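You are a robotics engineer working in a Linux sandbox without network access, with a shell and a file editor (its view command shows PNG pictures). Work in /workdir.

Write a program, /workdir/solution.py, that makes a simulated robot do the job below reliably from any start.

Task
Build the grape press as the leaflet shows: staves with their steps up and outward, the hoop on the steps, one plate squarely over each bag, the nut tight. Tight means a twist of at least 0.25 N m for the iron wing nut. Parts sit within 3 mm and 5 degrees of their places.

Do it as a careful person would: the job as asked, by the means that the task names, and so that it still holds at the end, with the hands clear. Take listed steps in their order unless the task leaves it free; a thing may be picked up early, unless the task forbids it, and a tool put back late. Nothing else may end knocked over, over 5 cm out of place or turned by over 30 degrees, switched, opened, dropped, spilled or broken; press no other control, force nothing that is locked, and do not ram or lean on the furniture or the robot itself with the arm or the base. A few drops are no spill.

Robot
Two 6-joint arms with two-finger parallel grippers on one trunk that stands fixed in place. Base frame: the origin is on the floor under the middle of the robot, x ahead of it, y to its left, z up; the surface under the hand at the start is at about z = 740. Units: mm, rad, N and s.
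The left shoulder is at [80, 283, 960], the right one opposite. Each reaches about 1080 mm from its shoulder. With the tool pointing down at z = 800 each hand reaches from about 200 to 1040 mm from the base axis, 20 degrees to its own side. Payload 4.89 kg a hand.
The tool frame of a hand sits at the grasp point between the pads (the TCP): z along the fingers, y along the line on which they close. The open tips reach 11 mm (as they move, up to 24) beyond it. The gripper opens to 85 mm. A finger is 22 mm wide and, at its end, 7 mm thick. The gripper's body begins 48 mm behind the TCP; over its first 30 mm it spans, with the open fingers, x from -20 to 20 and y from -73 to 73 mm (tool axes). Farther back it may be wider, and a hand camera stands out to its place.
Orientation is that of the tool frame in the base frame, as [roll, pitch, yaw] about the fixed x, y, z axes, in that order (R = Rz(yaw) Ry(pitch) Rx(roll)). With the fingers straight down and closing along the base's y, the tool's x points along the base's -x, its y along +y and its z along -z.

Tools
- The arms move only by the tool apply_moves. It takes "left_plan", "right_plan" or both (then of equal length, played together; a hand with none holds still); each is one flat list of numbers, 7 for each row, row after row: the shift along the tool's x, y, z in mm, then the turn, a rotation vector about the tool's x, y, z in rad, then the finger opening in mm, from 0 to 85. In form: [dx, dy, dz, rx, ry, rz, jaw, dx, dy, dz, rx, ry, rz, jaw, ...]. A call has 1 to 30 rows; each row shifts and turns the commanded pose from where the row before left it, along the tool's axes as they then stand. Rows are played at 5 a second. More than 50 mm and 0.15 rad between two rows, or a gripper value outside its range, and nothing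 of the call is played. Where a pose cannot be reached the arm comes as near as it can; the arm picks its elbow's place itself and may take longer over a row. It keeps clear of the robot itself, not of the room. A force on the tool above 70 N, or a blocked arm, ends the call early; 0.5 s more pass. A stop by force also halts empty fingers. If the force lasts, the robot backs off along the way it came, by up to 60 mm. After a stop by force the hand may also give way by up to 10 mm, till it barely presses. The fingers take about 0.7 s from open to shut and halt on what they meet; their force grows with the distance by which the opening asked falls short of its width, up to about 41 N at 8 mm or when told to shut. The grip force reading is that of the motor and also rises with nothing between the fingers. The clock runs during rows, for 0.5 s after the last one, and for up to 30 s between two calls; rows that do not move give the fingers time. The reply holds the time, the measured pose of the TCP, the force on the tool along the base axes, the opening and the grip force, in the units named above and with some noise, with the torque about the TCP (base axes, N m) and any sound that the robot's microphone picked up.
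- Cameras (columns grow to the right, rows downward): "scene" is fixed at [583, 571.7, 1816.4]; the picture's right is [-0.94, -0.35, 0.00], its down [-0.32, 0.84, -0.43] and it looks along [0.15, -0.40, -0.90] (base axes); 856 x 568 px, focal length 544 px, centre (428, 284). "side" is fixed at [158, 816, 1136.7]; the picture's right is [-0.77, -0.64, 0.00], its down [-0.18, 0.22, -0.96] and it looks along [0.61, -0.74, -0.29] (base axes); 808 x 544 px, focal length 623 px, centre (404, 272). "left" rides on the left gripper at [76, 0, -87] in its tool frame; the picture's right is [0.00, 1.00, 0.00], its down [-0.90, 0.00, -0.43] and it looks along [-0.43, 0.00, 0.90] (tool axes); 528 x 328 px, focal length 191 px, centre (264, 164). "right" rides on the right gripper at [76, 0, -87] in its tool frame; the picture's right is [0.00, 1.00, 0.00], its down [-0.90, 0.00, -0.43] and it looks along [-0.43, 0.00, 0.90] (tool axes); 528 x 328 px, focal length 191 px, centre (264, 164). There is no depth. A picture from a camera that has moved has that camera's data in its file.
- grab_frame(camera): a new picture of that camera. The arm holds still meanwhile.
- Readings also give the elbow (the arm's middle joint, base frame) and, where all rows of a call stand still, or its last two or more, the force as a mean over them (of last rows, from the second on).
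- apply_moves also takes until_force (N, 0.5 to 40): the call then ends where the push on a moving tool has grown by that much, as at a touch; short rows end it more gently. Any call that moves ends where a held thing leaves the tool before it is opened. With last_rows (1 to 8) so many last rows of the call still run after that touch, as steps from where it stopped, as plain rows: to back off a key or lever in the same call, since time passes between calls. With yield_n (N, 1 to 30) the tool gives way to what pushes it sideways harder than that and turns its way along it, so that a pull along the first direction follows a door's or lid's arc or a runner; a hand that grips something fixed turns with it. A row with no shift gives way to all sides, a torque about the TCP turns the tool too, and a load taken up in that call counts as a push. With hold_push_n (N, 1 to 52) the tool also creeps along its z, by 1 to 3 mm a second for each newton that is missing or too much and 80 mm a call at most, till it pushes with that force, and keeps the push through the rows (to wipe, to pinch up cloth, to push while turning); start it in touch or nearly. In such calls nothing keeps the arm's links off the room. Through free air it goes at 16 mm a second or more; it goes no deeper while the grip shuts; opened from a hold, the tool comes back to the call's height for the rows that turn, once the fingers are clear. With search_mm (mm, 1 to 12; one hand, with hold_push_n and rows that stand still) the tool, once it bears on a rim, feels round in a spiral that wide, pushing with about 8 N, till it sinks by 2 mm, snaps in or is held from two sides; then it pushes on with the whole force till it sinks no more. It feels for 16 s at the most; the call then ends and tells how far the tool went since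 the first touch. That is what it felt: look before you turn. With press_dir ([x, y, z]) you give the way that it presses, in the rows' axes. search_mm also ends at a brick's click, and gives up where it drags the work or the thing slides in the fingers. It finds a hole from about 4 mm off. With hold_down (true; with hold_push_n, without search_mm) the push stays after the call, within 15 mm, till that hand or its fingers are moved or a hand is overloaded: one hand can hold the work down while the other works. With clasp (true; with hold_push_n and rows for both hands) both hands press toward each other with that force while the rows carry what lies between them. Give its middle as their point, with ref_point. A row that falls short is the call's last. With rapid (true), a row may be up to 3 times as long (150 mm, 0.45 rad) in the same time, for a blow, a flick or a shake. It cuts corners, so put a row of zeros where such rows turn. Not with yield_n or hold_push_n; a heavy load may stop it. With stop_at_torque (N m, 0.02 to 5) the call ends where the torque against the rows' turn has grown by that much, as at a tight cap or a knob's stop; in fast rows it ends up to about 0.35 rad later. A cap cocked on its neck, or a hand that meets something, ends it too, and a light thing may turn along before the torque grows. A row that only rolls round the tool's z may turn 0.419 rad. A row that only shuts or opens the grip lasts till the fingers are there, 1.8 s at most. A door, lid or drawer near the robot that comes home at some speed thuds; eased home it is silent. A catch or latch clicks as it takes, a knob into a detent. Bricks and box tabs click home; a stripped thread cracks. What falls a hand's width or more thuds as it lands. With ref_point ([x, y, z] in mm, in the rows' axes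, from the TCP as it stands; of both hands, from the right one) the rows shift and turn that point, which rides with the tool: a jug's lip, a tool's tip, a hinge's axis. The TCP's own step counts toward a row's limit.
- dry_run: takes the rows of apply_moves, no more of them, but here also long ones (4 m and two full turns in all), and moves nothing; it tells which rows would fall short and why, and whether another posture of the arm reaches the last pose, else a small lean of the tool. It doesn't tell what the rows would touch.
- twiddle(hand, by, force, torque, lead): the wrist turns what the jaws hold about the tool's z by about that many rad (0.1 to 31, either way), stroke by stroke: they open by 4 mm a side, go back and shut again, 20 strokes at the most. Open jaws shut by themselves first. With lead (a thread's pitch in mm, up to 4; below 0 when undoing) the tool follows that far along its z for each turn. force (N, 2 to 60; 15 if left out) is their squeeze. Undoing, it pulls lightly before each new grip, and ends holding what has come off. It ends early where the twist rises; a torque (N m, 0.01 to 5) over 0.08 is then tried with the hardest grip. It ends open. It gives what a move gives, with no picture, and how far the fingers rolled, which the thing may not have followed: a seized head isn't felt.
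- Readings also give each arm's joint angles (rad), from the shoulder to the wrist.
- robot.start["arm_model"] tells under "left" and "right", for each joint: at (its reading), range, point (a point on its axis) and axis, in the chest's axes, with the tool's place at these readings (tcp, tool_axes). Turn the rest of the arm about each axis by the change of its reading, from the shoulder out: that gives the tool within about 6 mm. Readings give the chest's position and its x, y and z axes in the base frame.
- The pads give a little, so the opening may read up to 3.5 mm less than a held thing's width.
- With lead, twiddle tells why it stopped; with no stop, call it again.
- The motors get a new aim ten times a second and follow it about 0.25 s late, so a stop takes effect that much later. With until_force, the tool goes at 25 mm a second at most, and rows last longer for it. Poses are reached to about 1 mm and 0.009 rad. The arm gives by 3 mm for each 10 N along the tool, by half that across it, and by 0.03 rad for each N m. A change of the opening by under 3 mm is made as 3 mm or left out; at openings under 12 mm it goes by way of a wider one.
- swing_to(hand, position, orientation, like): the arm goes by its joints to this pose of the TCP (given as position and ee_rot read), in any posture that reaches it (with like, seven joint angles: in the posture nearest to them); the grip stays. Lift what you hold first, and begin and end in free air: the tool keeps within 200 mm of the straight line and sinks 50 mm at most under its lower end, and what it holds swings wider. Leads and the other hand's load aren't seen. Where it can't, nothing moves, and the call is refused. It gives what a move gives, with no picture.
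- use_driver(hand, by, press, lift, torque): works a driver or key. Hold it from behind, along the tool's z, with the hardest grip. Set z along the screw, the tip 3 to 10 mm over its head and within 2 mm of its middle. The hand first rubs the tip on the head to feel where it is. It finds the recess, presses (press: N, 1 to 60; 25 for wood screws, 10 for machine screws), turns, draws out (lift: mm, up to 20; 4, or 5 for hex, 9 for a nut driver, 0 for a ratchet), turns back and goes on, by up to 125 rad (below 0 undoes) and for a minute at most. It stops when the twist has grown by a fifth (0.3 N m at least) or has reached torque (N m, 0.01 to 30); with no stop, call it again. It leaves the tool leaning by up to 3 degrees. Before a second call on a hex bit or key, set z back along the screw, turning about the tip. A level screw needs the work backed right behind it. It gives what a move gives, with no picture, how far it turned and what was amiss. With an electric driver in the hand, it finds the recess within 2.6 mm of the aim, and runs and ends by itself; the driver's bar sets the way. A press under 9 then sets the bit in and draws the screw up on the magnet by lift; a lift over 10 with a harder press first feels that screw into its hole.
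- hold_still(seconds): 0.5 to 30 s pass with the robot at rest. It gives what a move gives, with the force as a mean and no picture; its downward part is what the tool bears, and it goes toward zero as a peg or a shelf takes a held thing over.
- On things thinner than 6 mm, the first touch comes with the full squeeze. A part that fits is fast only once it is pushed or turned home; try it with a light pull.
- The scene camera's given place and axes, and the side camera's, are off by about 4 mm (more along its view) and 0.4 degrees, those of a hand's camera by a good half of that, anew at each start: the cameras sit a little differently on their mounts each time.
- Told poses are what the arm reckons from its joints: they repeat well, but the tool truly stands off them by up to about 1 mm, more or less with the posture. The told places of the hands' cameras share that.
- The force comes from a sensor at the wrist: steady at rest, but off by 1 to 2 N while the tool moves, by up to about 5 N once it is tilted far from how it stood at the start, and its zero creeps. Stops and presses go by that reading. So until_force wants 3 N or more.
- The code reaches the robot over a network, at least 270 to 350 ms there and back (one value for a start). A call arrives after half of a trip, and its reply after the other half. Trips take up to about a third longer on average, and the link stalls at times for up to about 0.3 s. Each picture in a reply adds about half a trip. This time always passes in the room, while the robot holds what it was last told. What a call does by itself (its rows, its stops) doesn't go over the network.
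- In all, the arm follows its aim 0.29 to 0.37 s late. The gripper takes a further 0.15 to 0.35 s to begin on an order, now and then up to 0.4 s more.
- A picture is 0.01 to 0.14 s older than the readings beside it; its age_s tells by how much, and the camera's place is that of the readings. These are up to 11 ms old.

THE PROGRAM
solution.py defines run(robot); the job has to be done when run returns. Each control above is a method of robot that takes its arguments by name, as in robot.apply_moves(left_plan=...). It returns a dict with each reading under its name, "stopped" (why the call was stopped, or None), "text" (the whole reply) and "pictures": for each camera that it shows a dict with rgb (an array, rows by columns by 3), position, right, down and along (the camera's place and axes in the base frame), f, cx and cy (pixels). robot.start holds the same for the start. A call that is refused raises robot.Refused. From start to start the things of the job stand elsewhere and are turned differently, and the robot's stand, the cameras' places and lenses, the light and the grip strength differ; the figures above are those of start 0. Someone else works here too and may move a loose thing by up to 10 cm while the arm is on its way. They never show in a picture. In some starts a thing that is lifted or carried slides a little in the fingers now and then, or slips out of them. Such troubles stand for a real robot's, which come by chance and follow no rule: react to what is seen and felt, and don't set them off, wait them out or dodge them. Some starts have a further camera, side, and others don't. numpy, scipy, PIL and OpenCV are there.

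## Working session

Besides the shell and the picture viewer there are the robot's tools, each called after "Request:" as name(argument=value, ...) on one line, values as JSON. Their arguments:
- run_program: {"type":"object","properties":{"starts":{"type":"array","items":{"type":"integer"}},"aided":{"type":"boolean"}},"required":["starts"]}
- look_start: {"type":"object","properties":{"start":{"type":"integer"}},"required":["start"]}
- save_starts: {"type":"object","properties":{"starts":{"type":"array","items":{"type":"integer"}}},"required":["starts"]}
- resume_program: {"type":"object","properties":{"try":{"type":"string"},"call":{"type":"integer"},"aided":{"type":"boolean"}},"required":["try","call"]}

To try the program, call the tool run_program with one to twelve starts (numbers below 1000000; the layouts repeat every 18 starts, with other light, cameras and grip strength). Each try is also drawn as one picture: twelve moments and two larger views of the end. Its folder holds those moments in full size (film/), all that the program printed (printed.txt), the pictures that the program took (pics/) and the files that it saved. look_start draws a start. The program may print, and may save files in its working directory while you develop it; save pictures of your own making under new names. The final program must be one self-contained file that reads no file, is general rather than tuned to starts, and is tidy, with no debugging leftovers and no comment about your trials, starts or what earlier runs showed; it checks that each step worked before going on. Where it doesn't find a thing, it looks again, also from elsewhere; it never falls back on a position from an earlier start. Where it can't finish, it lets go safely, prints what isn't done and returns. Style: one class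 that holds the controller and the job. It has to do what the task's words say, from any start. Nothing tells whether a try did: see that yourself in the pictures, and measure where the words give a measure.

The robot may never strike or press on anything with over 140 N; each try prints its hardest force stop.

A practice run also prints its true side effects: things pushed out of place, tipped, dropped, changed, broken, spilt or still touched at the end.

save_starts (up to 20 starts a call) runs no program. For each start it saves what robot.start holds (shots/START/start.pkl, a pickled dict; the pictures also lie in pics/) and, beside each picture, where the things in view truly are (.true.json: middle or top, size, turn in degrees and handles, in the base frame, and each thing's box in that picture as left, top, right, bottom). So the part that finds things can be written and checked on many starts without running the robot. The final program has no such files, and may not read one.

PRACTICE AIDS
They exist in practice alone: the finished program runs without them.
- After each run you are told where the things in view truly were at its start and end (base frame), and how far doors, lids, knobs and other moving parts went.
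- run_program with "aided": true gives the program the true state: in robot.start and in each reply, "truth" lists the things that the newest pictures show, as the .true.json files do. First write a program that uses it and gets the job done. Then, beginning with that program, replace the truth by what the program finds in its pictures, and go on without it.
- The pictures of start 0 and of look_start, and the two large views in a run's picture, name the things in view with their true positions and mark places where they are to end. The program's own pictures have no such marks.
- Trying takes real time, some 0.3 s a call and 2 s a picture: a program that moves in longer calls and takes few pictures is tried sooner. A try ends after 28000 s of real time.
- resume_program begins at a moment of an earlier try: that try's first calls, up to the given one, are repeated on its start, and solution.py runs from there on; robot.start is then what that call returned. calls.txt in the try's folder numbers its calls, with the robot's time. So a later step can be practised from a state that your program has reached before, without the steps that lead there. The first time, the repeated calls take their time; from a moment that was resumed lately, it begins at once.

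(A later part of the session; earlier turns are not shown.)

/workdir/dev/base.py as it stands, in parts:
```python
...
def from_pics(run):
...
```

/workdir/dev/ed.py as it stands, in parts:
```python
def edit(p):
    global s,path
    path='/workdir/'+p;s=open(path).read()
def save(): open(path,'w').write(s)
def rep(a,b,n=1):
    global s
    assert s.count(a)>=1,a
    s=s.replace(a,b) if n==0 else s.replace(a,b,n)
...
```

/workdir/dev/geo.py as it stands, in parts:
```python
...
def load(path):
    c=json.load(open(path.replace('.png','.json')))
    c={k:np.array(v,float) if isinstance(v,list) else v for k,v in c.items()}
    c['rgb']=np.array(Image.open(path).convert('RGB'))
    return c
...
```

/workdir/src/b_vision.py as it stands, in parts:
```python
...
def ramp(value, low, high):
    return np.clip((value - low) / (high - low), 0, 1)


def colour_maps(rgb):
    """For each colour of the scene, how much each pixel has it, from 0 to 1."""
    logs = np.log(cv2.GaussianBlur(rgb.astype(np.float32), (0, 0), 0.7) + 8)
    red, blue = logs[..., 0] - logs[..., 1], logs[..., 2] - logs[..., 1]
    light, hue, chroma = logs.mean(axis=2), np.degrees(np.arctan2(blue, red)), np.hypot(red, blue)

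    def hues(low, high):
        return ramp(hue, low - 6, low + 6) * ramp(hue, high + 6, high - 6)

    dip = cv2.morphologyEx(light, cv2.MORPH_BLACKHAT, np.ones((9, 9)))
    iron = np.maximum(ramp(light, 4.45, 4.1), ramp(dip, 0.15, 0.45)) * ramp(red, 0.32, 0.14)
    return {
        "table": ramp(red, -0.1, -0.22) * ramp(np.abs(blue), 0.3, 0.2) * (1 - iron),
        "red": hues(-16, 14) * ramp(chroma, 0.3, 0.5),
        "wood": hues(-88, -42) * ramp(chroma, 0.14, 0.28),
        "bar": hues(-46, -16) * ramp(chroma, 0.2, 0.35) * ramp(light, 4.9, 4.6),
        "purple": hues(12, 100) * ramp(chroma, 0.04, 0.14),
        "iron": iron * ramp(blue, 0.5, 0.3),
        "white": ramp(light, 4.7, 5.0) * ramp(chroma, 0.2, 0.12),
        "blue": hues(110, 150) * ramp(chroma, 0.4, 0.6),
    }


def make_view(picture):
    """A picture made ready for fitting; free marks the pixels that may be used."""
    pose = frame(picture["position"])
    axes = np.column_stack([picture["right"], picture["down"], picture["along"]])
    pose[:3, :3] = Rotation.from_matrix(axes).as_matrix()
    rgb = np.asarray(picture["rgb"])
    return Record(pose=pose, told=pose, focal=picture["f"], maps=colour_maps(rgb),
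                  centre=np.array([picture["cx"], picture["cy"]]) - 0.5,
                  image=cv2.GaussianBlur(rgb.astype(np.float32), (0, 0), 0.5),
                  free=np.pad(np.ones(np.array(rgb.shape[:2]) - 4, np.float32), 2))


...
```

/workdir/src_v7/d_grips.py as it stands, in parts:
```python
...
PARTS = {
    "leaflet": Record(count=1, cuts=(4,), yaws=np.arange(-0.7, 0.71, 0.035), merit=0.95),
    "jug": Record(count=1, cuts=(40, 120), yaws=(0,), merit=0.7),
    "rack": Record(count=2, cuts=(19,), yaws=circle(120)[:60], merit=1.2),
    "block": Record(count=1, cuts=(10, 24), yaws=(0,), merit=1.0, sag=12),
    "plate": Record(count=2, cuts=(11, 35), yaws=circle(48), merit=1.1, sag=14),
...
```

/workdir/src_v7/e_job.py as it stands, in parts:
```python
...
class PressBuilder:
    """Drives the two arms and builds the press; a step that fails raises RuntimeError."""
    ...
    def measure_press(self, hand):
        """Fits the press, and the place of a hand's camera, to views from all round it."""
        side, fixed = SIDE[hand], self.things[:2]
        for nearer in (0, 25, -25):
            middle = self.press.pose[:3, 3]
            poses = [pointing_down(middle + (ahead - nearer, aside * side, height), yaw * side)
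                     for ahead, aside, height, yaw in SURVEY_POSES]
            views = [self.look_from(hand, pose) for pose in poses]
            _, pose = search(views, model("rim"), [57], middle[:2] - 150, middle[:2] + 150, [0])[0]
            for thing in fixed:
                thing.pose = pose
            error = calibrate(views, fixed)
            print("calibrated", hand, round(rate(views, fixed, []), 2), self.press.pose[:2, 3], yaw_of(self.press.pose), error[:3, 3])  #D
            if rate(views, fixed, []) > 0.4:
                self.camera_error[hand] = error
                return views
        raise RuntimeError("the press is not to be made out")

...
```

Request:
save_starts(starts=[2060,2061,2062,2063,2064,2065,2066,2067,2068,2069,2070,2071,2072,2073,2074,2075,2076,2077,2078,2079])

```text
shots/2060: start.pkl, pics/000_scene.true.json, pics/000_right.true.json, pics/000_left.true.json, pics/000_side.true.json
shots/2061: start.pkl, pics/000_scene.true.json, pics/000_right.true.json, pics/000_left.true.json, pics/000_side.true.json
shots/2062: start.pkl, pics/000_scene.true.json, pics/000_right.true.json, pics/000_left.true.json, pics/000_side.true.json
shots/2063: start.pkl, pics/000_scene.true.json, pics/000_right.true.json, pics/000_left.true.json, pics/000_side.true.json
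shots/2064: start.pkl, pics/000_scene.true.json, pics/000_right.true.json, pics/000_left.true.json, pics/000_side.true.json
shots/2065: start.pkl, pics/000_scene.true.json, pics/000_right.true.json, pics/000_left.true.json, pics/000_side.true.json
shots/2066: start.pkl, pics/000_scene.true.json, pics/000_right.true.json, pics/000_left.true.json, pics/000_side.true.json
shots/2067: start.pkl, pics/000_scene.true.json, pics/000_right.true.json, pics/000_left.true.json, pics/000_side.true.json
shots/2068: start.pkl, pics/000_scene.true.json, pics/000_right.true.json, pics/000_left.true.json, pics/000_side.true.json
shots/2069: start.pkl, pics/000_scene.true.json, pics/000_right.true.json, pics/000_left.true.json, pics/000_side.true.json
shots/2070: start.pkl, pics/000_scene.true.json, pics/000_right.true.json, pics/000_left.true.json, pics/000_side.true.json
shots/2071: start.pkl, pics/000_scene.true.json, pics/000_right.true.json, pics/000_left.true.json, pics/000_side.true.json
shots/2072: start.pkl, pics/000_scene.true.json, pics/000_right.true.json, pics/000_left.true.json, pics/000_side.true.json
shots/2073: start.pkl, pics/000_scene.true.json, pics/000_right.true.json, pics/000_left.true.json, pics/000_side.true.json
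shots/2074: start.pkl, pics/000_scene.true.json, pics/000_right.true.json, pics/000_left.true.json, pics/000_side.true.json
shots/2075: start.pkl, pics/000_scene.true.json, pics/000_right.true.json, pics/000_left.true.json, pics/000_side.true.json
shots/2076: start.pkl, pics/000_scene.true.json, pics/000_right.true.json, pics/000_left.true.json, pics/000_side.true.json
shots/2077: start.pkl, pics/000_scene.true.json, pics/000_right.true.json, pics/000_left.true.json, pics/000_side.true.json
shots/2078: start.pkl, pics/000_scene.true.json, pics/000_right.true.json, pics/000_left.true.json, pics/000_side.true.json
shots/2079: start.pkl, pics/000_scene.true.json, pics/000_right.true.json, pics/000_left.true.json, pics/000_side.true.json
```

Request:
save_starts(starts=[2080,2081,2082,2083,2084,2085,2086,2087,2088,2089,2090,2091,2092,2093,2094,2095,2096,2097,2098,2099])

```text
shots/2080: start.pkl, pics/000_scene.true.json, pics/000_right.true.json, pics/000_left.true.json, pics/000_side.true.json
shots/2081: start.pkl, pics/000_scene.true.json, pics/000_right.true.json, pics/000_left.true.json, pics/000_side.true.json
shots/2082: start.pkl, pics/000_scene.true.json, pics/000_right.true.json, pics/000_left.true.json, pics/000_side.true.json
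shots/2083: start.pkl, pics/000_scene.true.json, pics/000_right.true.json, pics/000_left.true.json, pics/000_side.true.json
shots/2084: start.pkl, pics/000_scene.true.json, pics/000_right.true.json, pics/000_left.true.json, pics/000_side.true.json
shots/2085: start.pkl, pics/000_scene.true.json, pics/000_right.true.json, pics/000_left.true.json, pics/000_side.true.json
shots/2086: start.pkl, pics/000_scene.true.json, pics/000_right.true.json, pics/000_left.true.json, pics/000_side.true.json
shots/2087: start.pkl, pics/000_scene.true.json, pics/000_right.true.json, pics/000_left.true.json, pics/000_side.true.json
shots/2088: start.pkl, pics/000_scene.true.json, pics/000_right.true.json, pics/000_left.true.json, pics/000_side.true.json
shots/2089: start.pkl, pics/000_scene.true.json, pics/000_right.true.json, pics/000_left.true.json, pics/000_side.true.json
shots/2090: start.pkl, pics/000_scene.true.json, pics/000_right.true.json, pics/000_left.true.json, pics/000_side.true.json
shots/2091: start.pkl, pics/000_scene.true.json, pics/000_right.true.json, pics/000_left.true.json, pics/000_side.true.json
shots/2092: start.pkl, pics/000_scene.true.json, pics/000_right.true.json, pics/000_left.true.json, pics/000_side.true.json
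shots/2093: start.pkl, pics/000_scene.true.json, pics/000_right.true.json, pics/000_left.true.json, pics/000_side.true.json
shots/2094: start.pkl, pics/000_scene.true.json, pics/000_right.true.json, pics/000_left.true.json, pics/000_side.true.json
shots/2095: start.pkl, pics/000_scene.true.json, pics/000_right.true.json, pics/000_left.true.json, pics/000_side.true.json
shots/2096: start.pkl, pics/000_scene.true.json, pics/000_right.true.json, pics/000_left.true.json, pics/000_side.true.json
shots/2097: start.pkl, pics/000_scene.true.json, pics/000_right.true.json, pics/000_left.true.json, pics/000_side.true.json
shots/2098: start.pkl, pics/000_scene.true.json, pics/000_right.true.json, pics/000_left.true.json, pics/000_side.true.json
shots/2099: start.pkl, pics/000_scene.true.json, pics/000_right.true.json, pics/000_left.true.json, pics/000_side.true.json
```

```bash
cd /workdir; df -h /workdir | tail -1; cat > dev/t_expo.py <<'EOF'
import glob,cv2,numpy as np,os,pickle
np.set_printoptions(precision=2,suppress=True,linewidth=200)
def stats(f):
    rgb=cv2.imread(f)[...,::-1].astype(np.float32)
    logs=np.log(cv2.GaussianBlur(rgb,(0,0),0.7)+8);red,blue=logs[...,0]-logs[...,1],logs[...,2]-logs[...,1]
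    t=(red<-0.2)&(np.abs(blue)<0.25)&(logs.mean(2)>4)
    g=rgb.mean(2);hp=g-cv2.GaussianBlur(g,(0,0),1.0)
    gx=np.hypot(cv2.Sobel(g,-1,1,0),cv2.Sobel(g,-1,0,1));g2=cv2.GaussianBlur(g,(0,0),2);gx2=np.hypot(cv2.Sobel(g2,-1,1,0),cv2.Sobel(g2,-1,0,1))
    e=gx2>np.percentile(gx2,98)
    return np.median(logs.mean(2)[t]),np.median(red[t]),np.median(blue[t]),np.median(np.abs(hp[t])),np.percentile(gx[e],90)/np.percentile(gx2[e],90)
R={}
for d in sorted(glob.glob('/workdir/shots/2???'))+sorted(glob.glob('/workdir/runs/03[34]_start*')):
    R[os.path.basename(d)]=np.array([stats(f'{d}/pics/000_{c}.png') for c in('left','right','scene')])
pickle.dump(R,open('/workdir/dev/expo.pkl','wb'))
for name,sel in(('shots',[k for k in R if k[0]=='2']),('runs',[k for k in R if k[0]=='0'])):
    A=np.array([R[k][:2] for k in sel]);print(name,len(sel))
    for i,q in enumerate(('light','red','blue','grain','sharp')):
        v=A[:,:,i];o=np.argsort(v.min(1));p=np.argsort(-v.max(1))
        print(' ',q,np.percentile(v,[0,5,50,95,100]),'low',[sel[j][-6:] for j in o[:4]],'high',[sel[j][-6:] for j in p[:5]])
print(R['034_start271828'][:,0],R['034_start31415'][:,0])
EOF
python dev/t_expo.py
```

```text
/dev/vda        252G   13G   70G  15% /
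shots 100
  light [4.65 4.75 4.93 5.17 5.45] low ['2080', '2014', '2071', '2008'] high ['2016', '2079', '2082', '2038', '2037']
  red [-0.53 -0.46 -0.4  -0.33 -0.28] low ['2024', '2007', '2001', '2045'] high ['2079', '2010', '2069', '2005', '2035']
  blue [-0.09 -0.06 -0.    0.05  0.07] low ['2077', '2093', '2033', '2069'] high ['2007', '2059', '2001', '2027', '2004']
  grain [0.42 0.56 0.85 1.36 1.53] low ['2058', '2012', '2028', '2040'] high ['2012', '2064', '2006', '2063', '2056']
  sharp [1.77 1.9  2.42 2.91 3.18] low ['2054', '2095', '2044', '2020'] high ['2056', '2096', '2080', '2079', '2051']
runs 24
  light [4.73 4.77 4.94 5.15 5.32] low ['t20473', 'tart47', 'tart50', 'tart38'] high ['271828', 'rt1002', 'tart43', 't31415', 'tart40']
  red [-0.5  -0.46 -0.4  -0.32 -0.31] low ['555557', 'tart55', 'tart47', 'tart39'] high ['tart44', 't20473', 'rt1002', 'tart40', 'tart38']
  blue [-0.05 -0.05 -0.    0.04  0.06] low ['tart45', 'tart50', 'tart42', 'tart54'] high ['555557', 'tart49', 'tart40', 'tart48', 'tart52']
  grain [0.54 0.59 0.93 1.38 1.47] low ['tart51', 'tart43', 'rt1002', 'tart46'] high ['tart47', 'tart48', '918273', 't31415', 'tart42']
  sharp [1.89 1.97 2.53 2.99 3.32] low ['tart41', 'tart43', 'tart46', '271828'] high ['t31415', 'tart45', 'tart50', 'tart53', 'tart42']
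[5.32 5.14 5.03] [5.03 5.14 4.8 ]
```

```bash
cd /workdir && cat > dev/t_expo2.py <<'EOF'
import glob,cv2,numpy as np,os,pickle
np.set_printoptions(precision=2,suppress=True,linewidth=200)
R=pickle.load(open('/workdir/dev/expo.pkl','rb'))
sel=[k for k in R if k[0]=='2']
hi=sorted(sel,key=lambda k:-R[k][:2,0].max())[:8];lo=sorted(sel,key=lambda k:R[k][:2,0].min())[:4]
for k in hi+lo: print(k,int(k)%18,R[k][:,0],R[k][:2,1],R[k][:2,2],R[k][:2,4])
ims=[]
for k in hi[:6]+lo[:3]:
    c=('left','right')[int(R[k][:2,0].argmax() if k in hi else R[k][:2,0].argmin())]
    im=cv2.imread(f'/workdir/shots/{k}/pics/000_{c}.png');cv2.putText(im,k+c,(3,14),0,0.5,(0,255,255),1);ims.append(im)
cv2.imwrite('/workdir/dev/o_expo.png',np.vstack([np.hstack(ims[i:i+3]) for i in(0,3,6)]))
def tl(f):
    rgb=cv2.imread(f)[...,::-1].astype(np.float32)
    logs=np.log(cv2.GaussianBlur(rgb,(0,0),0.7)+8);red,blue=logs[...,0]-logs[...,1],logs[...,2]-logs[...,1]
    t=(red<-0.2)&(np.abs(blue)<0.25)&(logs.mean(2)>4)
    return np.median(logs.mean(2)[t]),t.mean(),np.log(rgb.mean()+8)
for run in('034_start271828','034_start20473','033_start42'):
    for c in('left','right'):
        A=np.array([tl(f) for f in sorted(glob.glob(f'/workdir/runs/{run}/pics/*_{c}.png'))])
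        print(run,c,'table light',np.percentile(A[:,0],[0,10,50,90,100]),'share',np.percentile(A[:,1],[0,10,50]),'mean',np.percentile(A[:,2],[0,10,50,90,100]))
EOF
python dev/t_expo2.py
```

```text
2016 0 [5.45 5.08 5.03] [-0.33 -0.39] [ 0.   -0.02] [2.66 2.29]
2079 9 [5.32 5.13 5.18] [-0.28 -0.32] [-0.05 -0.04] [2.99 2.21]
2082 12 [5.27 5.08 5.  ] [-0.38 -0.37] [-0.   -0.01] [2.34 2.21]
2038 4 [5.23 4.94 4.91] [-0.33 -0.43] [-0.01  0.04] [2.88 2.02]
2037 3 [5.21 5.01 5.11] [-0.34 -0.35] [ 0.03 -0.01] [2.47 2.5 ]
2000 2 [5.21 5.17 5.01] [-0.36 -0.36] [-0.03 -0.03] [2.78 2.41]
2004 6 [5.19 5.08 5.1 ] [-0.34 -0.37] [0.04 0.05] [2.52 2.66]
2010 12 [5.19 5.13 4.98] [-0.29 -0.33] [-0.01 -0.01] [2.14 1.99]
2080 10 [5.01 4.65 4.73] [-0.35 -0.41] [-0.04 -0.03] [2.63 3.07]
2014 16 [4.75 4.65 4.72] [-0.44 -0.42] [-0.01 -0.05] [2.39 2.18]
2071 1 [4.89 4.65 4.72] [-0.41 -0.41] [-0.03 -0.03] [2.29 2.31]
2008 10 [4.96 4.7  5.02] [-0.37 -0.45] [0.03 0.05] [2.52 2.57]
034_start271828 left table light [5.09 5.16 5.25 5.34 5.42] share [0.21 0.28 0.34] mean [4.7  4.82 4.94 5.08 5.16]
034_start271828 right table light [4.92 5.01 5.11 5.18 5.22] share [0.22 0.3  0.38] mean [4.61 4.68 4.82 4.96 5.05]
034_start20473 left table light [4.48 4.5  4.62 4.75 4.79] share [0.2  0.23 0.27] mean [4.13 4.22 4.33 4.45 4.56]
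034_start20473 right table light [4.78 4.83 4.93 5.02 5.08] share [0.18 0.23 0.33] mean [4.45 4.53 4.64 4.8  4.85]
033_start42 left table light [4.55 4.68 4.77 4.86 4.98] share [0.25 0.3  0.33] mean [4.35 4.45 4.54 4.65 4.7 ]
033_start42 right table light [4.53 4.64 4.78 4.9  4.99] share [0.19 0.24 0.4 ] mean [4.33 4.38 4.55 4.7  4.74]
```

View /workdir/dev/o_expo.png

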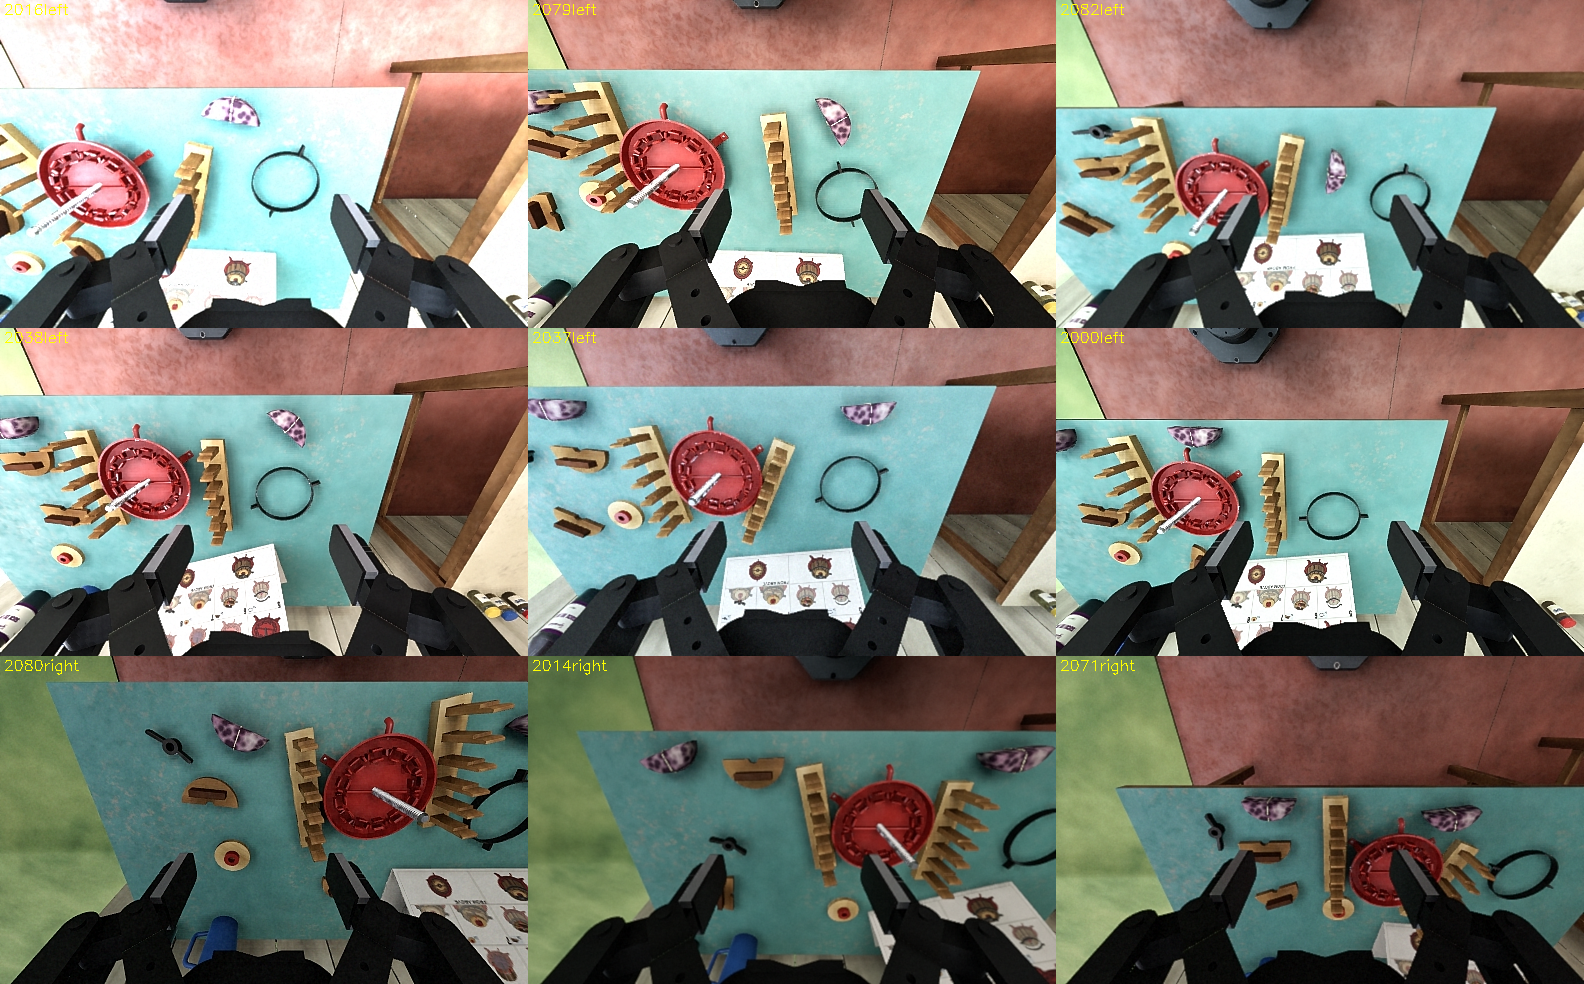

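```bash
cd /workdir && cat dev/ed.py; cat build.sh; cat dev/t_loc.py | head -40; python - <<'EOF'
import re
p='/workdir/src/b_vision.py';s=open(p).read()
old=s[s.index('def colour_maps'):s.index('def make_view')]
open('/workdir/dev/old_maps.py','w').write(old.replace('def colour_maps','def old_maps'))
new=old.replace('''    """For each colour of the scene, how much each pixel has it, from 0 to 1."""
''','''    """For each colour of the scene, how much each pixel has it, from 0 to 1.

    Lightness is reckoned from that of the table, whatever the exposure.
    """
''').replace('''    light, hue, chroma = logs.mean(axis=2), np.degrees(np.arctan2(blue, red)), np.hypot(red, blue)
''','''    light, hue, chroma = logs.mean(axis=2), np.degrees(np.arctan2(blue, red)), np.hypot(red, blue)
    table = ramp(red, -0.1, -0.22) * ramp(np.abs(blue), 0.3, 0.2)
    lit = light[(table > 0.9) & (light > 4)]
    light -= np.median(lit) if len(lit) > 2000 else 4.9
    # Pale wood loses its colour where the picture is overexposed.
    glare = ramp(np.exp(logs[..., :2].min(axis=2)), 240, 258)
''').replace('ramp(light, 4.45, 4.1)','ramp(light, -0.45, -0.8)').replace('"table": ramp(red, -0.1, -0.22) * ramp(np.abs(blue), 0.3, 0.2) * (1 - iron)','"table": table * (1 - iron)').replace('"wood": hues(-88, -42) * ramp(chroma, 0.14, 0.28)','"wood": np.maximum(hues(-88, -42) * ramp(chroma, 0.14, 0.28), glare)').replace('ramp(light, 4.9, 4.6)','ramp(light, 0, -0.3)').replace('ramp(light, 4.7, 5.0)','ramp(light, -0.2, 0.1)')
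open(p,'w').write(s.replace(old,new));print(new)
EOF
cat > dev/t_maps.py <<'EOF'
exec(open('/workdir/dev/base.py').read());exec(open('/workdir/dev/old_maps.py').read())
rows=[]
for f in ['shots/2016/pics/000_left','runs/034_start271828/pics/456_left','runs/034_start31415/pics/442_right','runs/034_start31415/pics/444_right','shots/2080/pics/000_right','runs/034_start20473/pics/009_left']:
    rgb=cv2.imread(f'/workdir/{f}.png')[...,::-1].copy();r=[rgb]
    for fn in(old_maps,colour_maps):
        m=fn(rgb);v=np.dstack([m['red']+m['bar']*.6+m['purple'],m['wood']+m['bar']*.3,m['iron']+m['purple']])+m['table'][...,None]*.25
        r.append((np.clip(v,0,1)*255).astype(np.uint8))
    rows.append(np.hstack(r))
cv2.imwrite('/workdir/dev/o_maps.png',np.vstack(rows)[...,::-1])
EOF
python dev/t_maps.py
```

```text
def edit(p):
    global s,path
    path='/workdir/'+p;s=open(path).read()
def save(): open(path,'w').write(s)
def rep(a,b,n=1):
    global s
    assert s.count(a)>=1,a
    s=s.replace(a,b) if n==0 else s.replace(a,b,n)
def between(a,b,new):
    global s
    i=s.index(a);j=s.index(b,i);s=s[:i]+new+s[j:]
#!/bin/bash
# ./build.sh [final | extra dev files]
cd /workdir
if [ "$1" = final ]; then cat src/*.py | grep -v '#D$' > solution.py; else cat src/*.py dev/snap.py dev/hook.py "$@" > solution.py; fi
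python -m py_compile solution.py && wc -l solution.py
exec(open('/workdir/dev/base.py').read())
import re,io,contextlib
ims=[]
for run in sys.argv[1:]:
    run,_,only=run.partition(':')
    n=0;ns=[]
    for l in open(f'/workdir/runs/{run}/printed.txt'):
        if l[0]=='#': n=int(l[1:].split()[0])
        if l.startswith('locate'): ns.append((n,l.split()[2]))
    for n,old in ns:
        if only and str(n) not in only.split(','): continue
        b,t,vs=locate_case(run,n);b.look_round=lambda *a:vs
        def sweep(*a): raise RuntimeError('sweep')
        b.sweep=sweep;o=io.StringIO();t0=time.time()
        ide=b.identify
        def once(*a):
            b.identify=sweep;return ide(*a)
        b.identify=once
        with contextlib.redirect_stdout(o):
            try: b.locate(t)
            except RuntimeError as e: pass
        tr=[x for x in _L[run].L[n][2].get('truth',[]) if t.kind in x['name'].split() and 'centre' in x]
        x=min(tr,key=lambda x:norm(x['centre']-middle_of(t))) if tr else None
        L=o.getvalue().splitlines()
        print(run,n,'old',old,[l for l in L if l.startswith('locate')][0].split('spot')[0][7:],[l for l in L if l.startswith('locate')][0].split()[-1],'tilt',round(np.degrees(tilt_of(t.pose))),'|',x and (x['centre'],x.get('tilt')),'LOST' if t.lost else '',f'{time.time()-t0:.0f}s')
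        if only: print('\n'.join(l for l in L if l.startswith('  ')));ims+=show(vs,[t],middle_of(t),b.others(t),size=62,sc=3)
if ims: sheet(ims)
def colour_maps(rgb):
    """For each colour of the scene, how much each pixel has it, from 0 to 1.

    Lightness is reckoned from that of the table, whatever the exposure.
    """
    logs = np.log(cv2.GaussianBlur(rgb.astype(np.float32), (0, 0), 0.7) + 8)
    red, blue = logs[..., 0] - logs[..., 1], logs[..., 2] - logs[..., 1]
    light, hue, chroma = logs.mean(axis=2), np.degrees(np.arctan2(blue, red)), np.hypot(red, blue)
    table = ramp(red, -0.1, -0.22) * ramp(np.abs(blue), 0.3, 0.2)
    lit = light[(table > 0.9) & (light > 4)]
    light -= np.median(lit) if len(lit) > 2000 else 4.9
    # Pale wood loses its colour where the picture is overexposed.
    glare = ramp(np.exp(logs[..., :2].min(axis=2)), 240, 258)

    def hues(low, high):
        return ramp(hue, low - 6, low + 6) * ramp(hue, high + 6, high - 6)

    dip = cv2.morphologyEx(light, cv2.MORPH_BLACKHAT, np.ones((9, 9)))
    iron = np.maximum(ramp(light, -0.45, -0.8), ramp(dip, 0.15, 0.45)) * ramp(red, 0.32, 0.14)
    return {
        "table": table * (1 - iron),
        "red": hues(-16, 14) * ramp(chroma, 0.3, 0.5),
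        "wood": np.maximum(hues(-88, -42) * ramp(chroma, 0.14, 0.28), glare),
        "bar": hues(-46, -16) * ramp(chroma, 0.2, 0.35) * ramp(light, 0, -0.3),
        "purple": hues(12, 100) * ramp(chroma, 0.04, 0.14),
        "iron": iron * ramp(blue, 0.5, 0.3),
        "white": ramp(light, -0.2, 0.1) * ramp(chroma, 0.2, 0.12),
        "blue": hues(110, 150) * ramp(chroma, 0.4, 0.6),
    }
```

View /workdir/dev/o_maps.png

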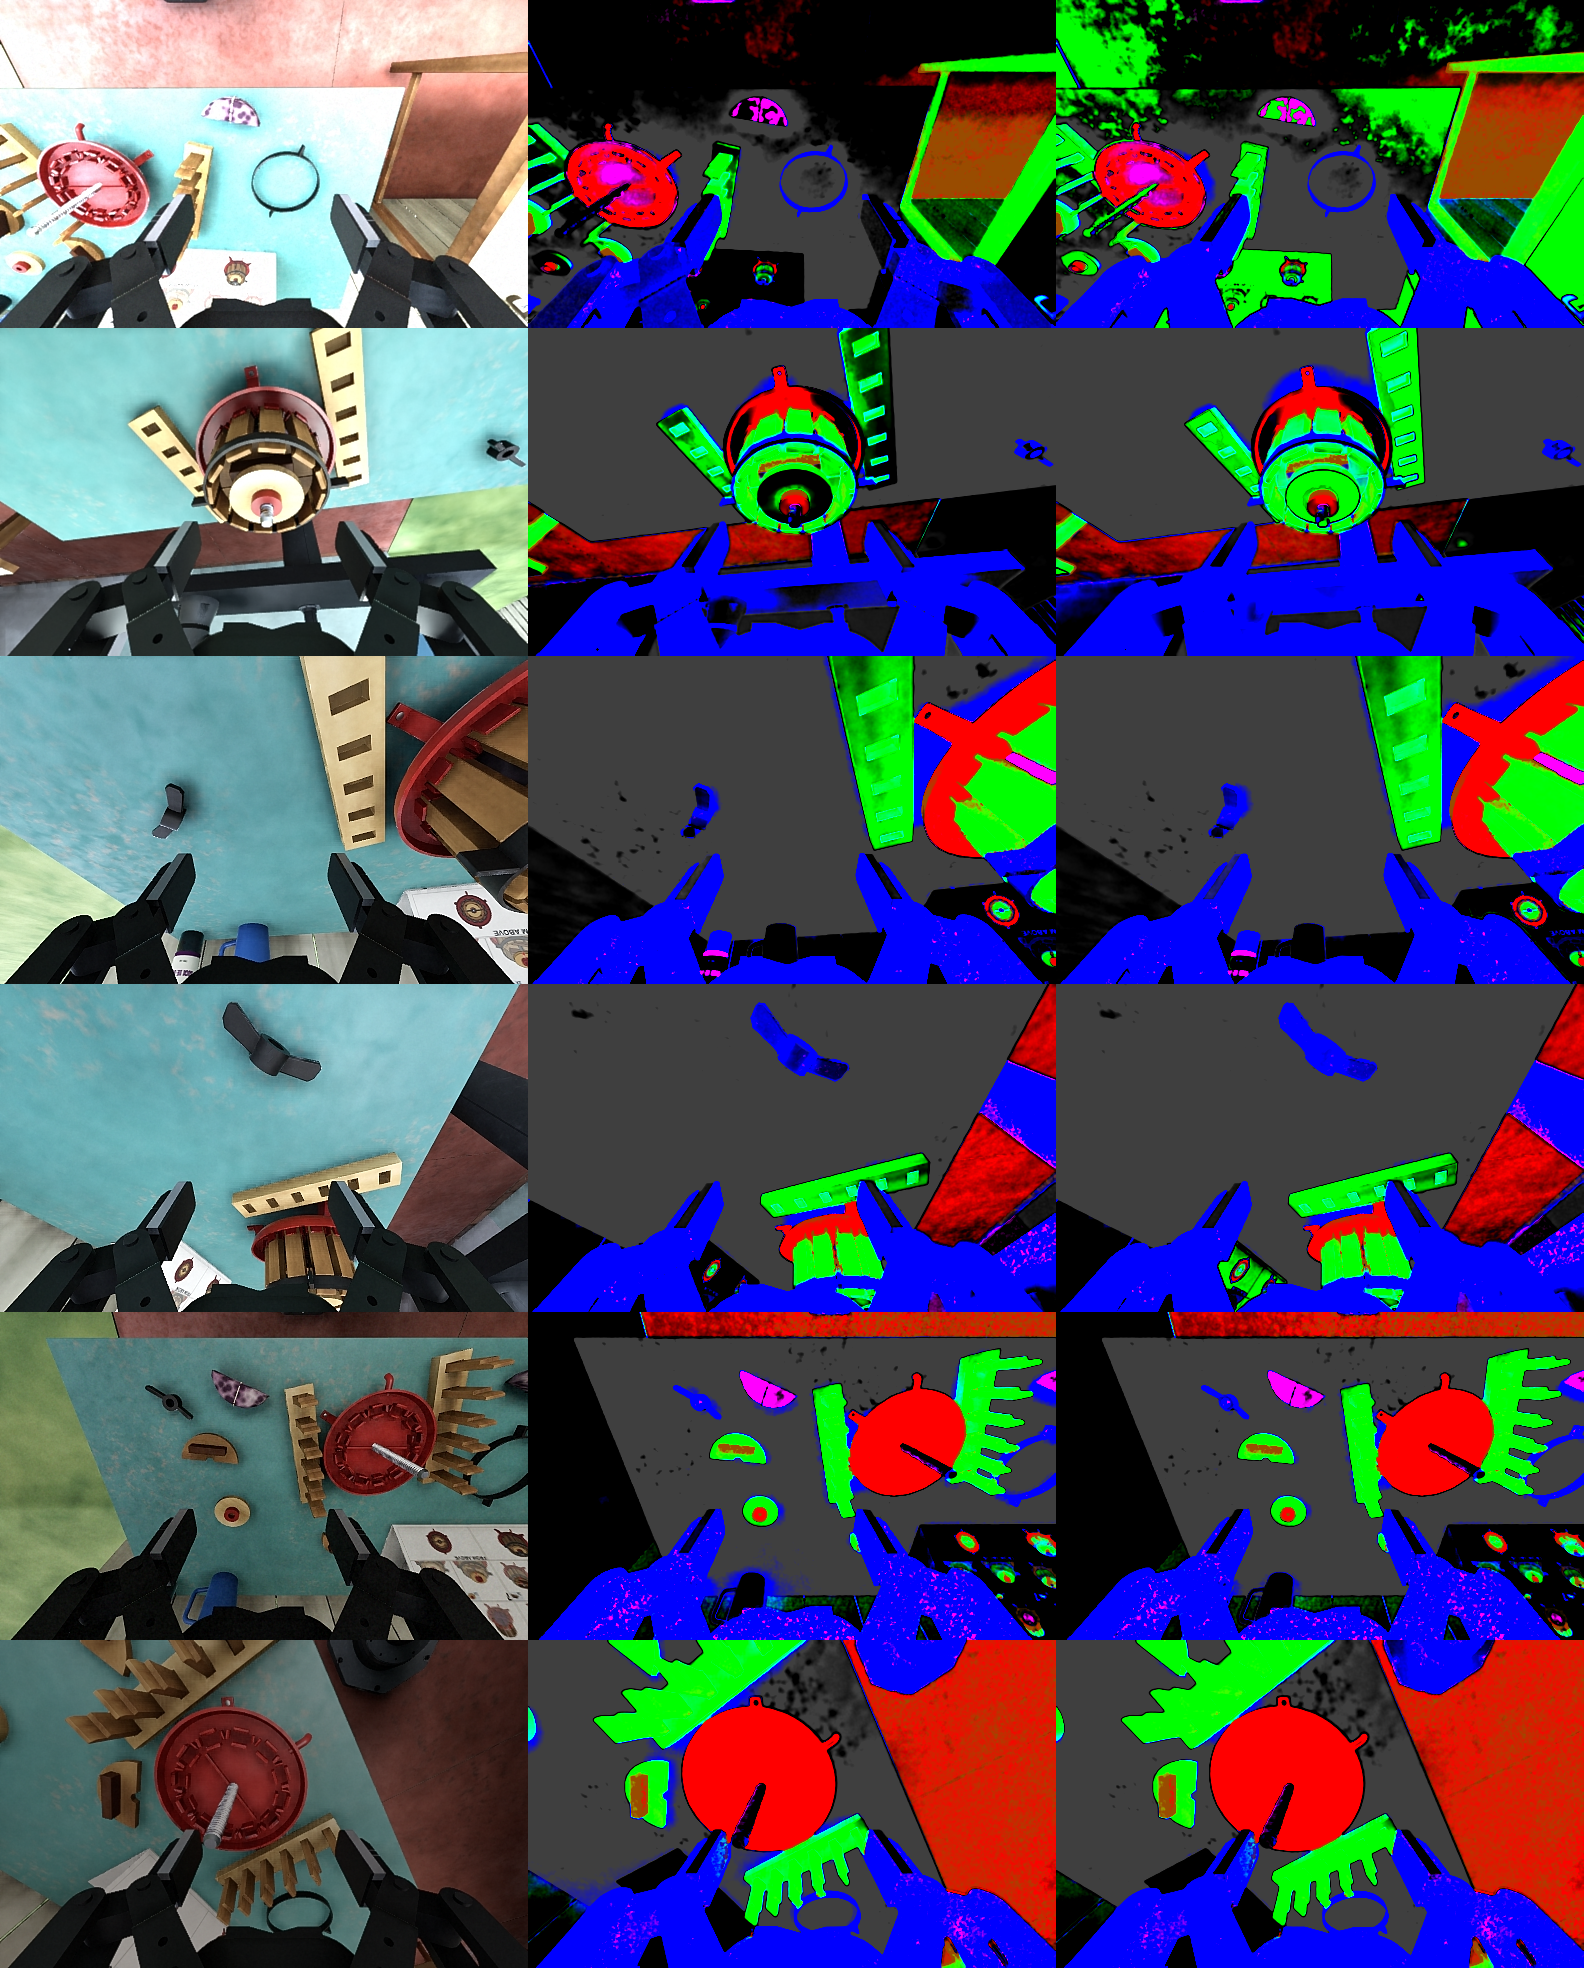

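```bash
cd /workdir && python - <<'EOF'
exec(open('/workdir/dev/ed.py').read())
edit('src/b_vision.py')
rep('''    # Pale wood loses its colour where the picture is overexposed.
    glare = ramp(np.exp(logs[..., :2].min(axis=2)), 240, 258)
''','''    # Where the picture is overexposed, cream is pale wood, and pure white may be.
    bleached = ramp(np.exp(logs[..., :2].min(axis=2)), 240, 258) * ramp(blue, 0.06, -0.06)
''')
rep('ramp(chroma, 0.14, 0.28), glare)','ramp(chroma, 0.14, 0.28), bleached)')
rep('''    iron = np.maximum(ramp(light, -0.45, -0.8), ramp(dip, 0.15, 0.45)) * ramp(red, 0.32, 0.14)
''','''    dark = ramp(light, -0.45, -0.8) * ramp(red, -0.4, -0.2)
    iron = np.maximum(dark, ramp(dip, 0.15, 0.45)) * ramp(red, 0.32, 0.14)
''')
save()
EOF
python dev/t_maps.py
cat > dev/t_surv.py <<'EOF'
import os;os.environ['OMP_NUM_THREADS']=os.environ['OPENBLAS_NUM_THREADS']='1'
exec(open('/workdir/dev/base.py').read());exec(open('/workdir/dev/old_maps.py').read())
import io,contextlib
cv2.setNumThreads(1)
new_maps=colour_maps;_pic=pic_of
mode,gain=sys.argv[1],float(sys.argv[2])
if mode=='old': colour_maps=old_maps
def pic_of(run,name):
    p=_pic(run,name)
    if gain!=1: p['rgb']=np.clip(p['rgb']*gain,0,255).astype(np.uint8)
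    return p
_ex=os.path.exists;os.path.exists=lambda f:False if 'pcache' in f else _ex(f)
_d=pickle.dump;pickle.dump=lambda *a:None
_o=open
def open(f,*a,**k): return io.BytesIO() if 'pcache' in str(f) else _o(f,*a,**k)
for run in sys.argv[3:]:
    o=io.StringIO();t0=time.time();err=''
    with contextlib.redirect_stdout(o):
        PressBuilder.sweep=lambda s,t:(_ for _ in ()).throw(RuntimeError('sweep'))
        try: from_pics(run)
        except Exception as e: err=repr(e)
    r=[]
    for l in o.getvalue().splitlines():
        w=l.split()
        if w[0]=='calibrated': r.append(w[2])
        if w[0]=='find':
            n=PARTS[w[1]].count*(2 if w[1]=='rack' else 1);v=w[2:]+['0']*4;r.append(f'{w[1][:4]} {float(v[n-1]):.2f}/{float(v[n]):.2f}')
    print(run[9:].rjust(6),mode,gain,*r,err,f'{time.time()-t0:.0f}s',flush=True)
EOF
R="034_start271828 034_start20473 034_start31415 034_start1002"
(python dev/t_surv.py old 1 $R > /tmp/a.txt &  python dev/t_surv.py new 1 $R > /tmp/b.txt; wait); sort /tmp/a.txt /tmp/b.txt
```

```text
  1002 new 1.0 0.77 0.79 leaf 1.15/0.61 jug 1.03/0.17 rack 1.52/0.82 bloc 1.51/0.59 plat 1.40/0.76 bag 1.37/1.05 hoop 1.51/0.32 nut 1.63/0.61  12s
  1002 old 1.0 0.8 0.81 leaf 1.15/0.61 jug 1.03/0.17 rack 1.52/0.82 bloc 1.50/0.58 plat 1.39/0.75 bag 1.37/1.04 hoop 1.50/0.42 nut 1.51/0.86  12s
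 20473 new 1.0 0.8 0.8 leaf 1.40/0.70 jug 1.12/0.16 rack 1.56/0.81 bloc 1.45/0.67 plat 1.56/0.74 bag 1.62/1.01 hoop 1.44/0.26 nut 1.37/0.78  12s
 20473 old 1.0 0.75 0.81 leaf 1.38/0.69 jug 1.11/0.19 rack 1.55/0.80 bloc 1.44/0.66 plat 1.57/0.74 bag 1.62/1.03 hoop 1.46/0.43 nut 1.36/0.84  12s
 31415 new 1.0 0.79 0.84 leaf 1.32/0.62 jug 1.05/0.13 rack 1.51/0.76 bloc 1.60/0.62 plat 1.61/0.87 bag 1.67/1.04 hoop 1.86/0.29 nut 1.47/0.44  11s
 31415 old 1.0 0.81 0.86 leaf 1.36/0.64 jug 1.05/0.15 rack 1.51/0.81 bloc 1.59/0.61 plat 1.61/0.84 bag 1.67/1.04 hoop 1.88/0.35 nut 1.37/0.72  12s
271828 new 1.0 0.76 0.68 leaf 1.39/0.71 jug 1.15/0.12 rack 1.54/0.75 bloc 1.33/0.66 plat 1.30/0.67 bag 1.31/0.85 hoop 1.32/0.25 nut 1.10/0.52  13s
271828 old 1.0 0.79 0.72 leaf 1.39/0.71 jug 1.14/0.23 rack 1.53/0.78 bloc 1.31/0.65 plat 1.30/0.67 bag 1.31/0.88 hoop 1.35/0.56 nut 0.77/0.74 RuntimeError('sweep') 12s
```

View /workdir/dev/o_maps.png

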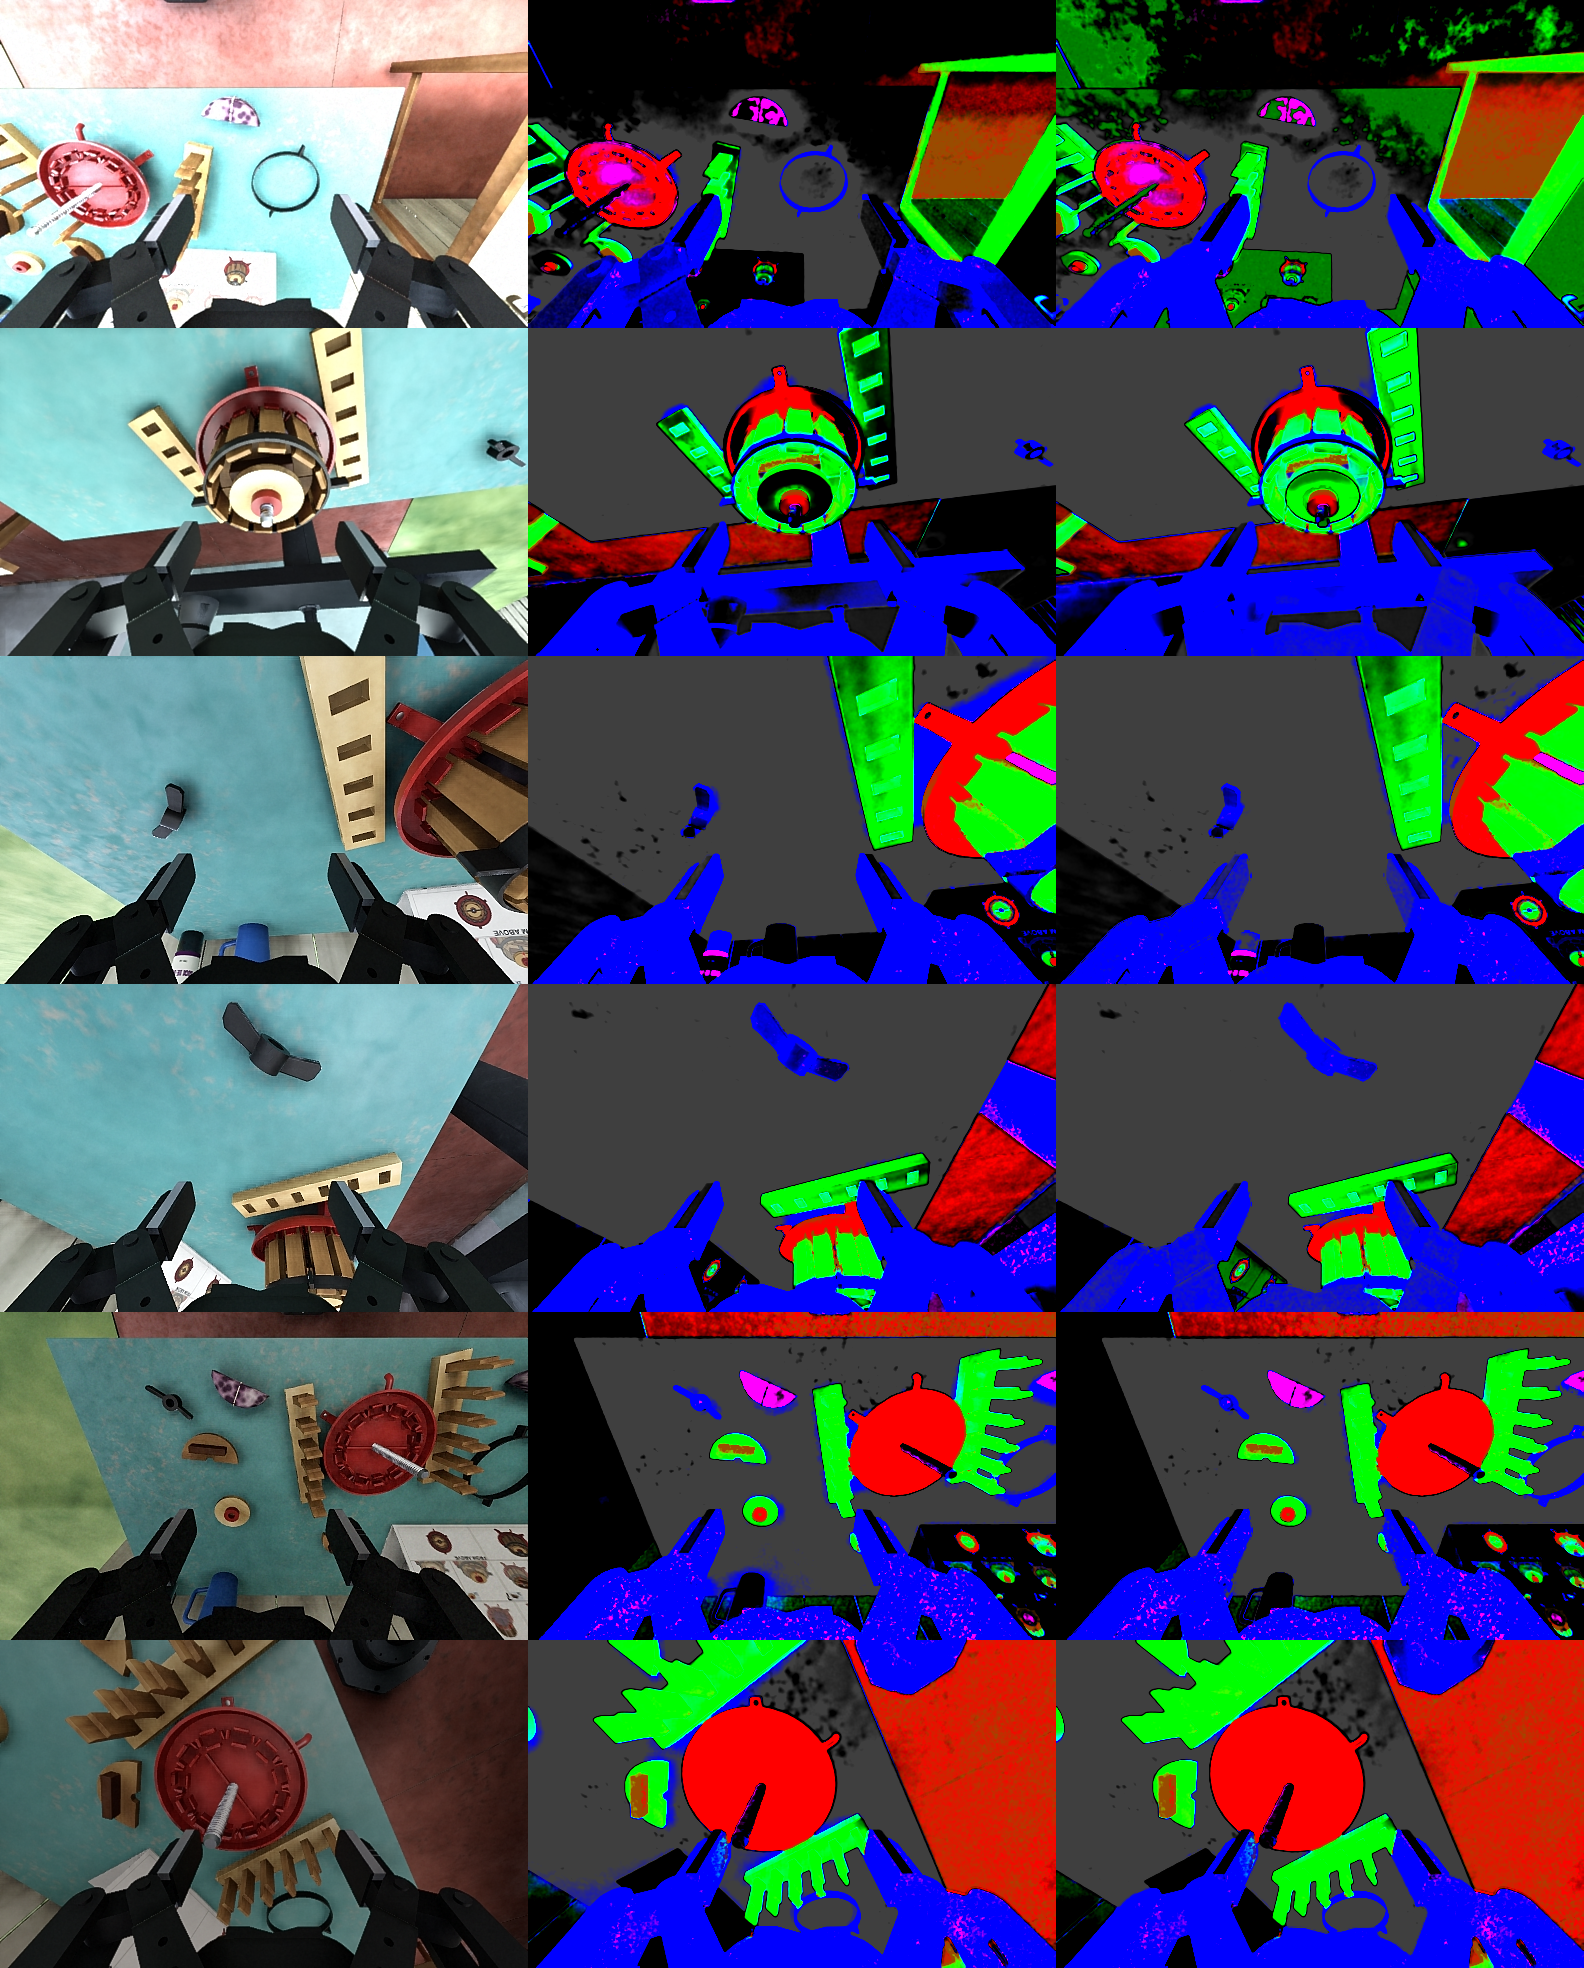

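```bash
cd /workdir && sed -i 's/"white": ramp(light, -0.2, 0.1)/"white": ramp(light, -0.35, -0.05)/' src/b_vision.py && R=$(cd runs; ls -d 03[34]_start*) && (python dev/t_surv.py old 1 $R > /tmp/a.txt &  python dev/t_surv.py new 1 $R > /tmp/b.txt; wait); cat > dev/cmp_surv.py <<'EOF'
import sys,re,numpy as np
for f in sys.argv[1:]:
    L=open(f).read().splitlines();print(f,len(L),'errors:',[l.split()[0] for l in L if 'Error' in l])
    print('  cal',np.percentile([float(x) for l in L for x in l.split()[3:5] if x[0]=='0'],[0,50]).round(2),end=' ')
    for k in('leaf','jug','rack','bloc','plat','bag','hoop','nut'):
        A=np.array([[float(x) for x in m] for l in L for m in re.findall(k+r' ([\d.-]+)/([\d.-]+)',l)]);s=np.sort(A[:,0])
        print(f'{k} {s[0]:.2f},{s[1]:.2f},med {np.median(s):.2f} | false {A[:,1].max():.2f};',end=' ')
    print()
EOF
python dev/cmp_surv.py /tmp/a.txt /tmp/b.txt
```

```text
/tmp/a.txt 24 errors: ['271828']
  cal [0.72 0.8 ] leaf 1.15,1.20,med 1.33 | false 0.86; jug 0.93,1.01,med 1.07 | false 0.31; rack 1.39,1.44,med 1.52 | false 0.90; bloc 1.31,1.34,med 1.50 | false 0.77; plat 1.30,1.37,med 1.55 | false 0.84; bag 1.31,1.35,med 1.58 | false 1.12; hoop 1.29,1.35,med 1.60 | false 0.56; nut 0.77,1.30,med 1.50 | false 0.89; 
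/tmp/b.txt 24 errors: []
  cal [0.71 0.8 ] leaf 1.15,1.22,med 1.32 | false 0.89; jug 0.93,1.03,med 1.09 | false 0.28; rack 1.42,1.48,med 1.52 | false 0.90; bloc 1.33,1.34,med 1.50 | false 0.78; plat 1.30,1.37,med 1.55 | false 0.84; bag 1.31,1.37,med 1.61 | false 1.11; hoop 1.28,1.32,med 1.59 | false 0.50; nut 1.10,1.35,med 1.49 | false 0.78; 
```

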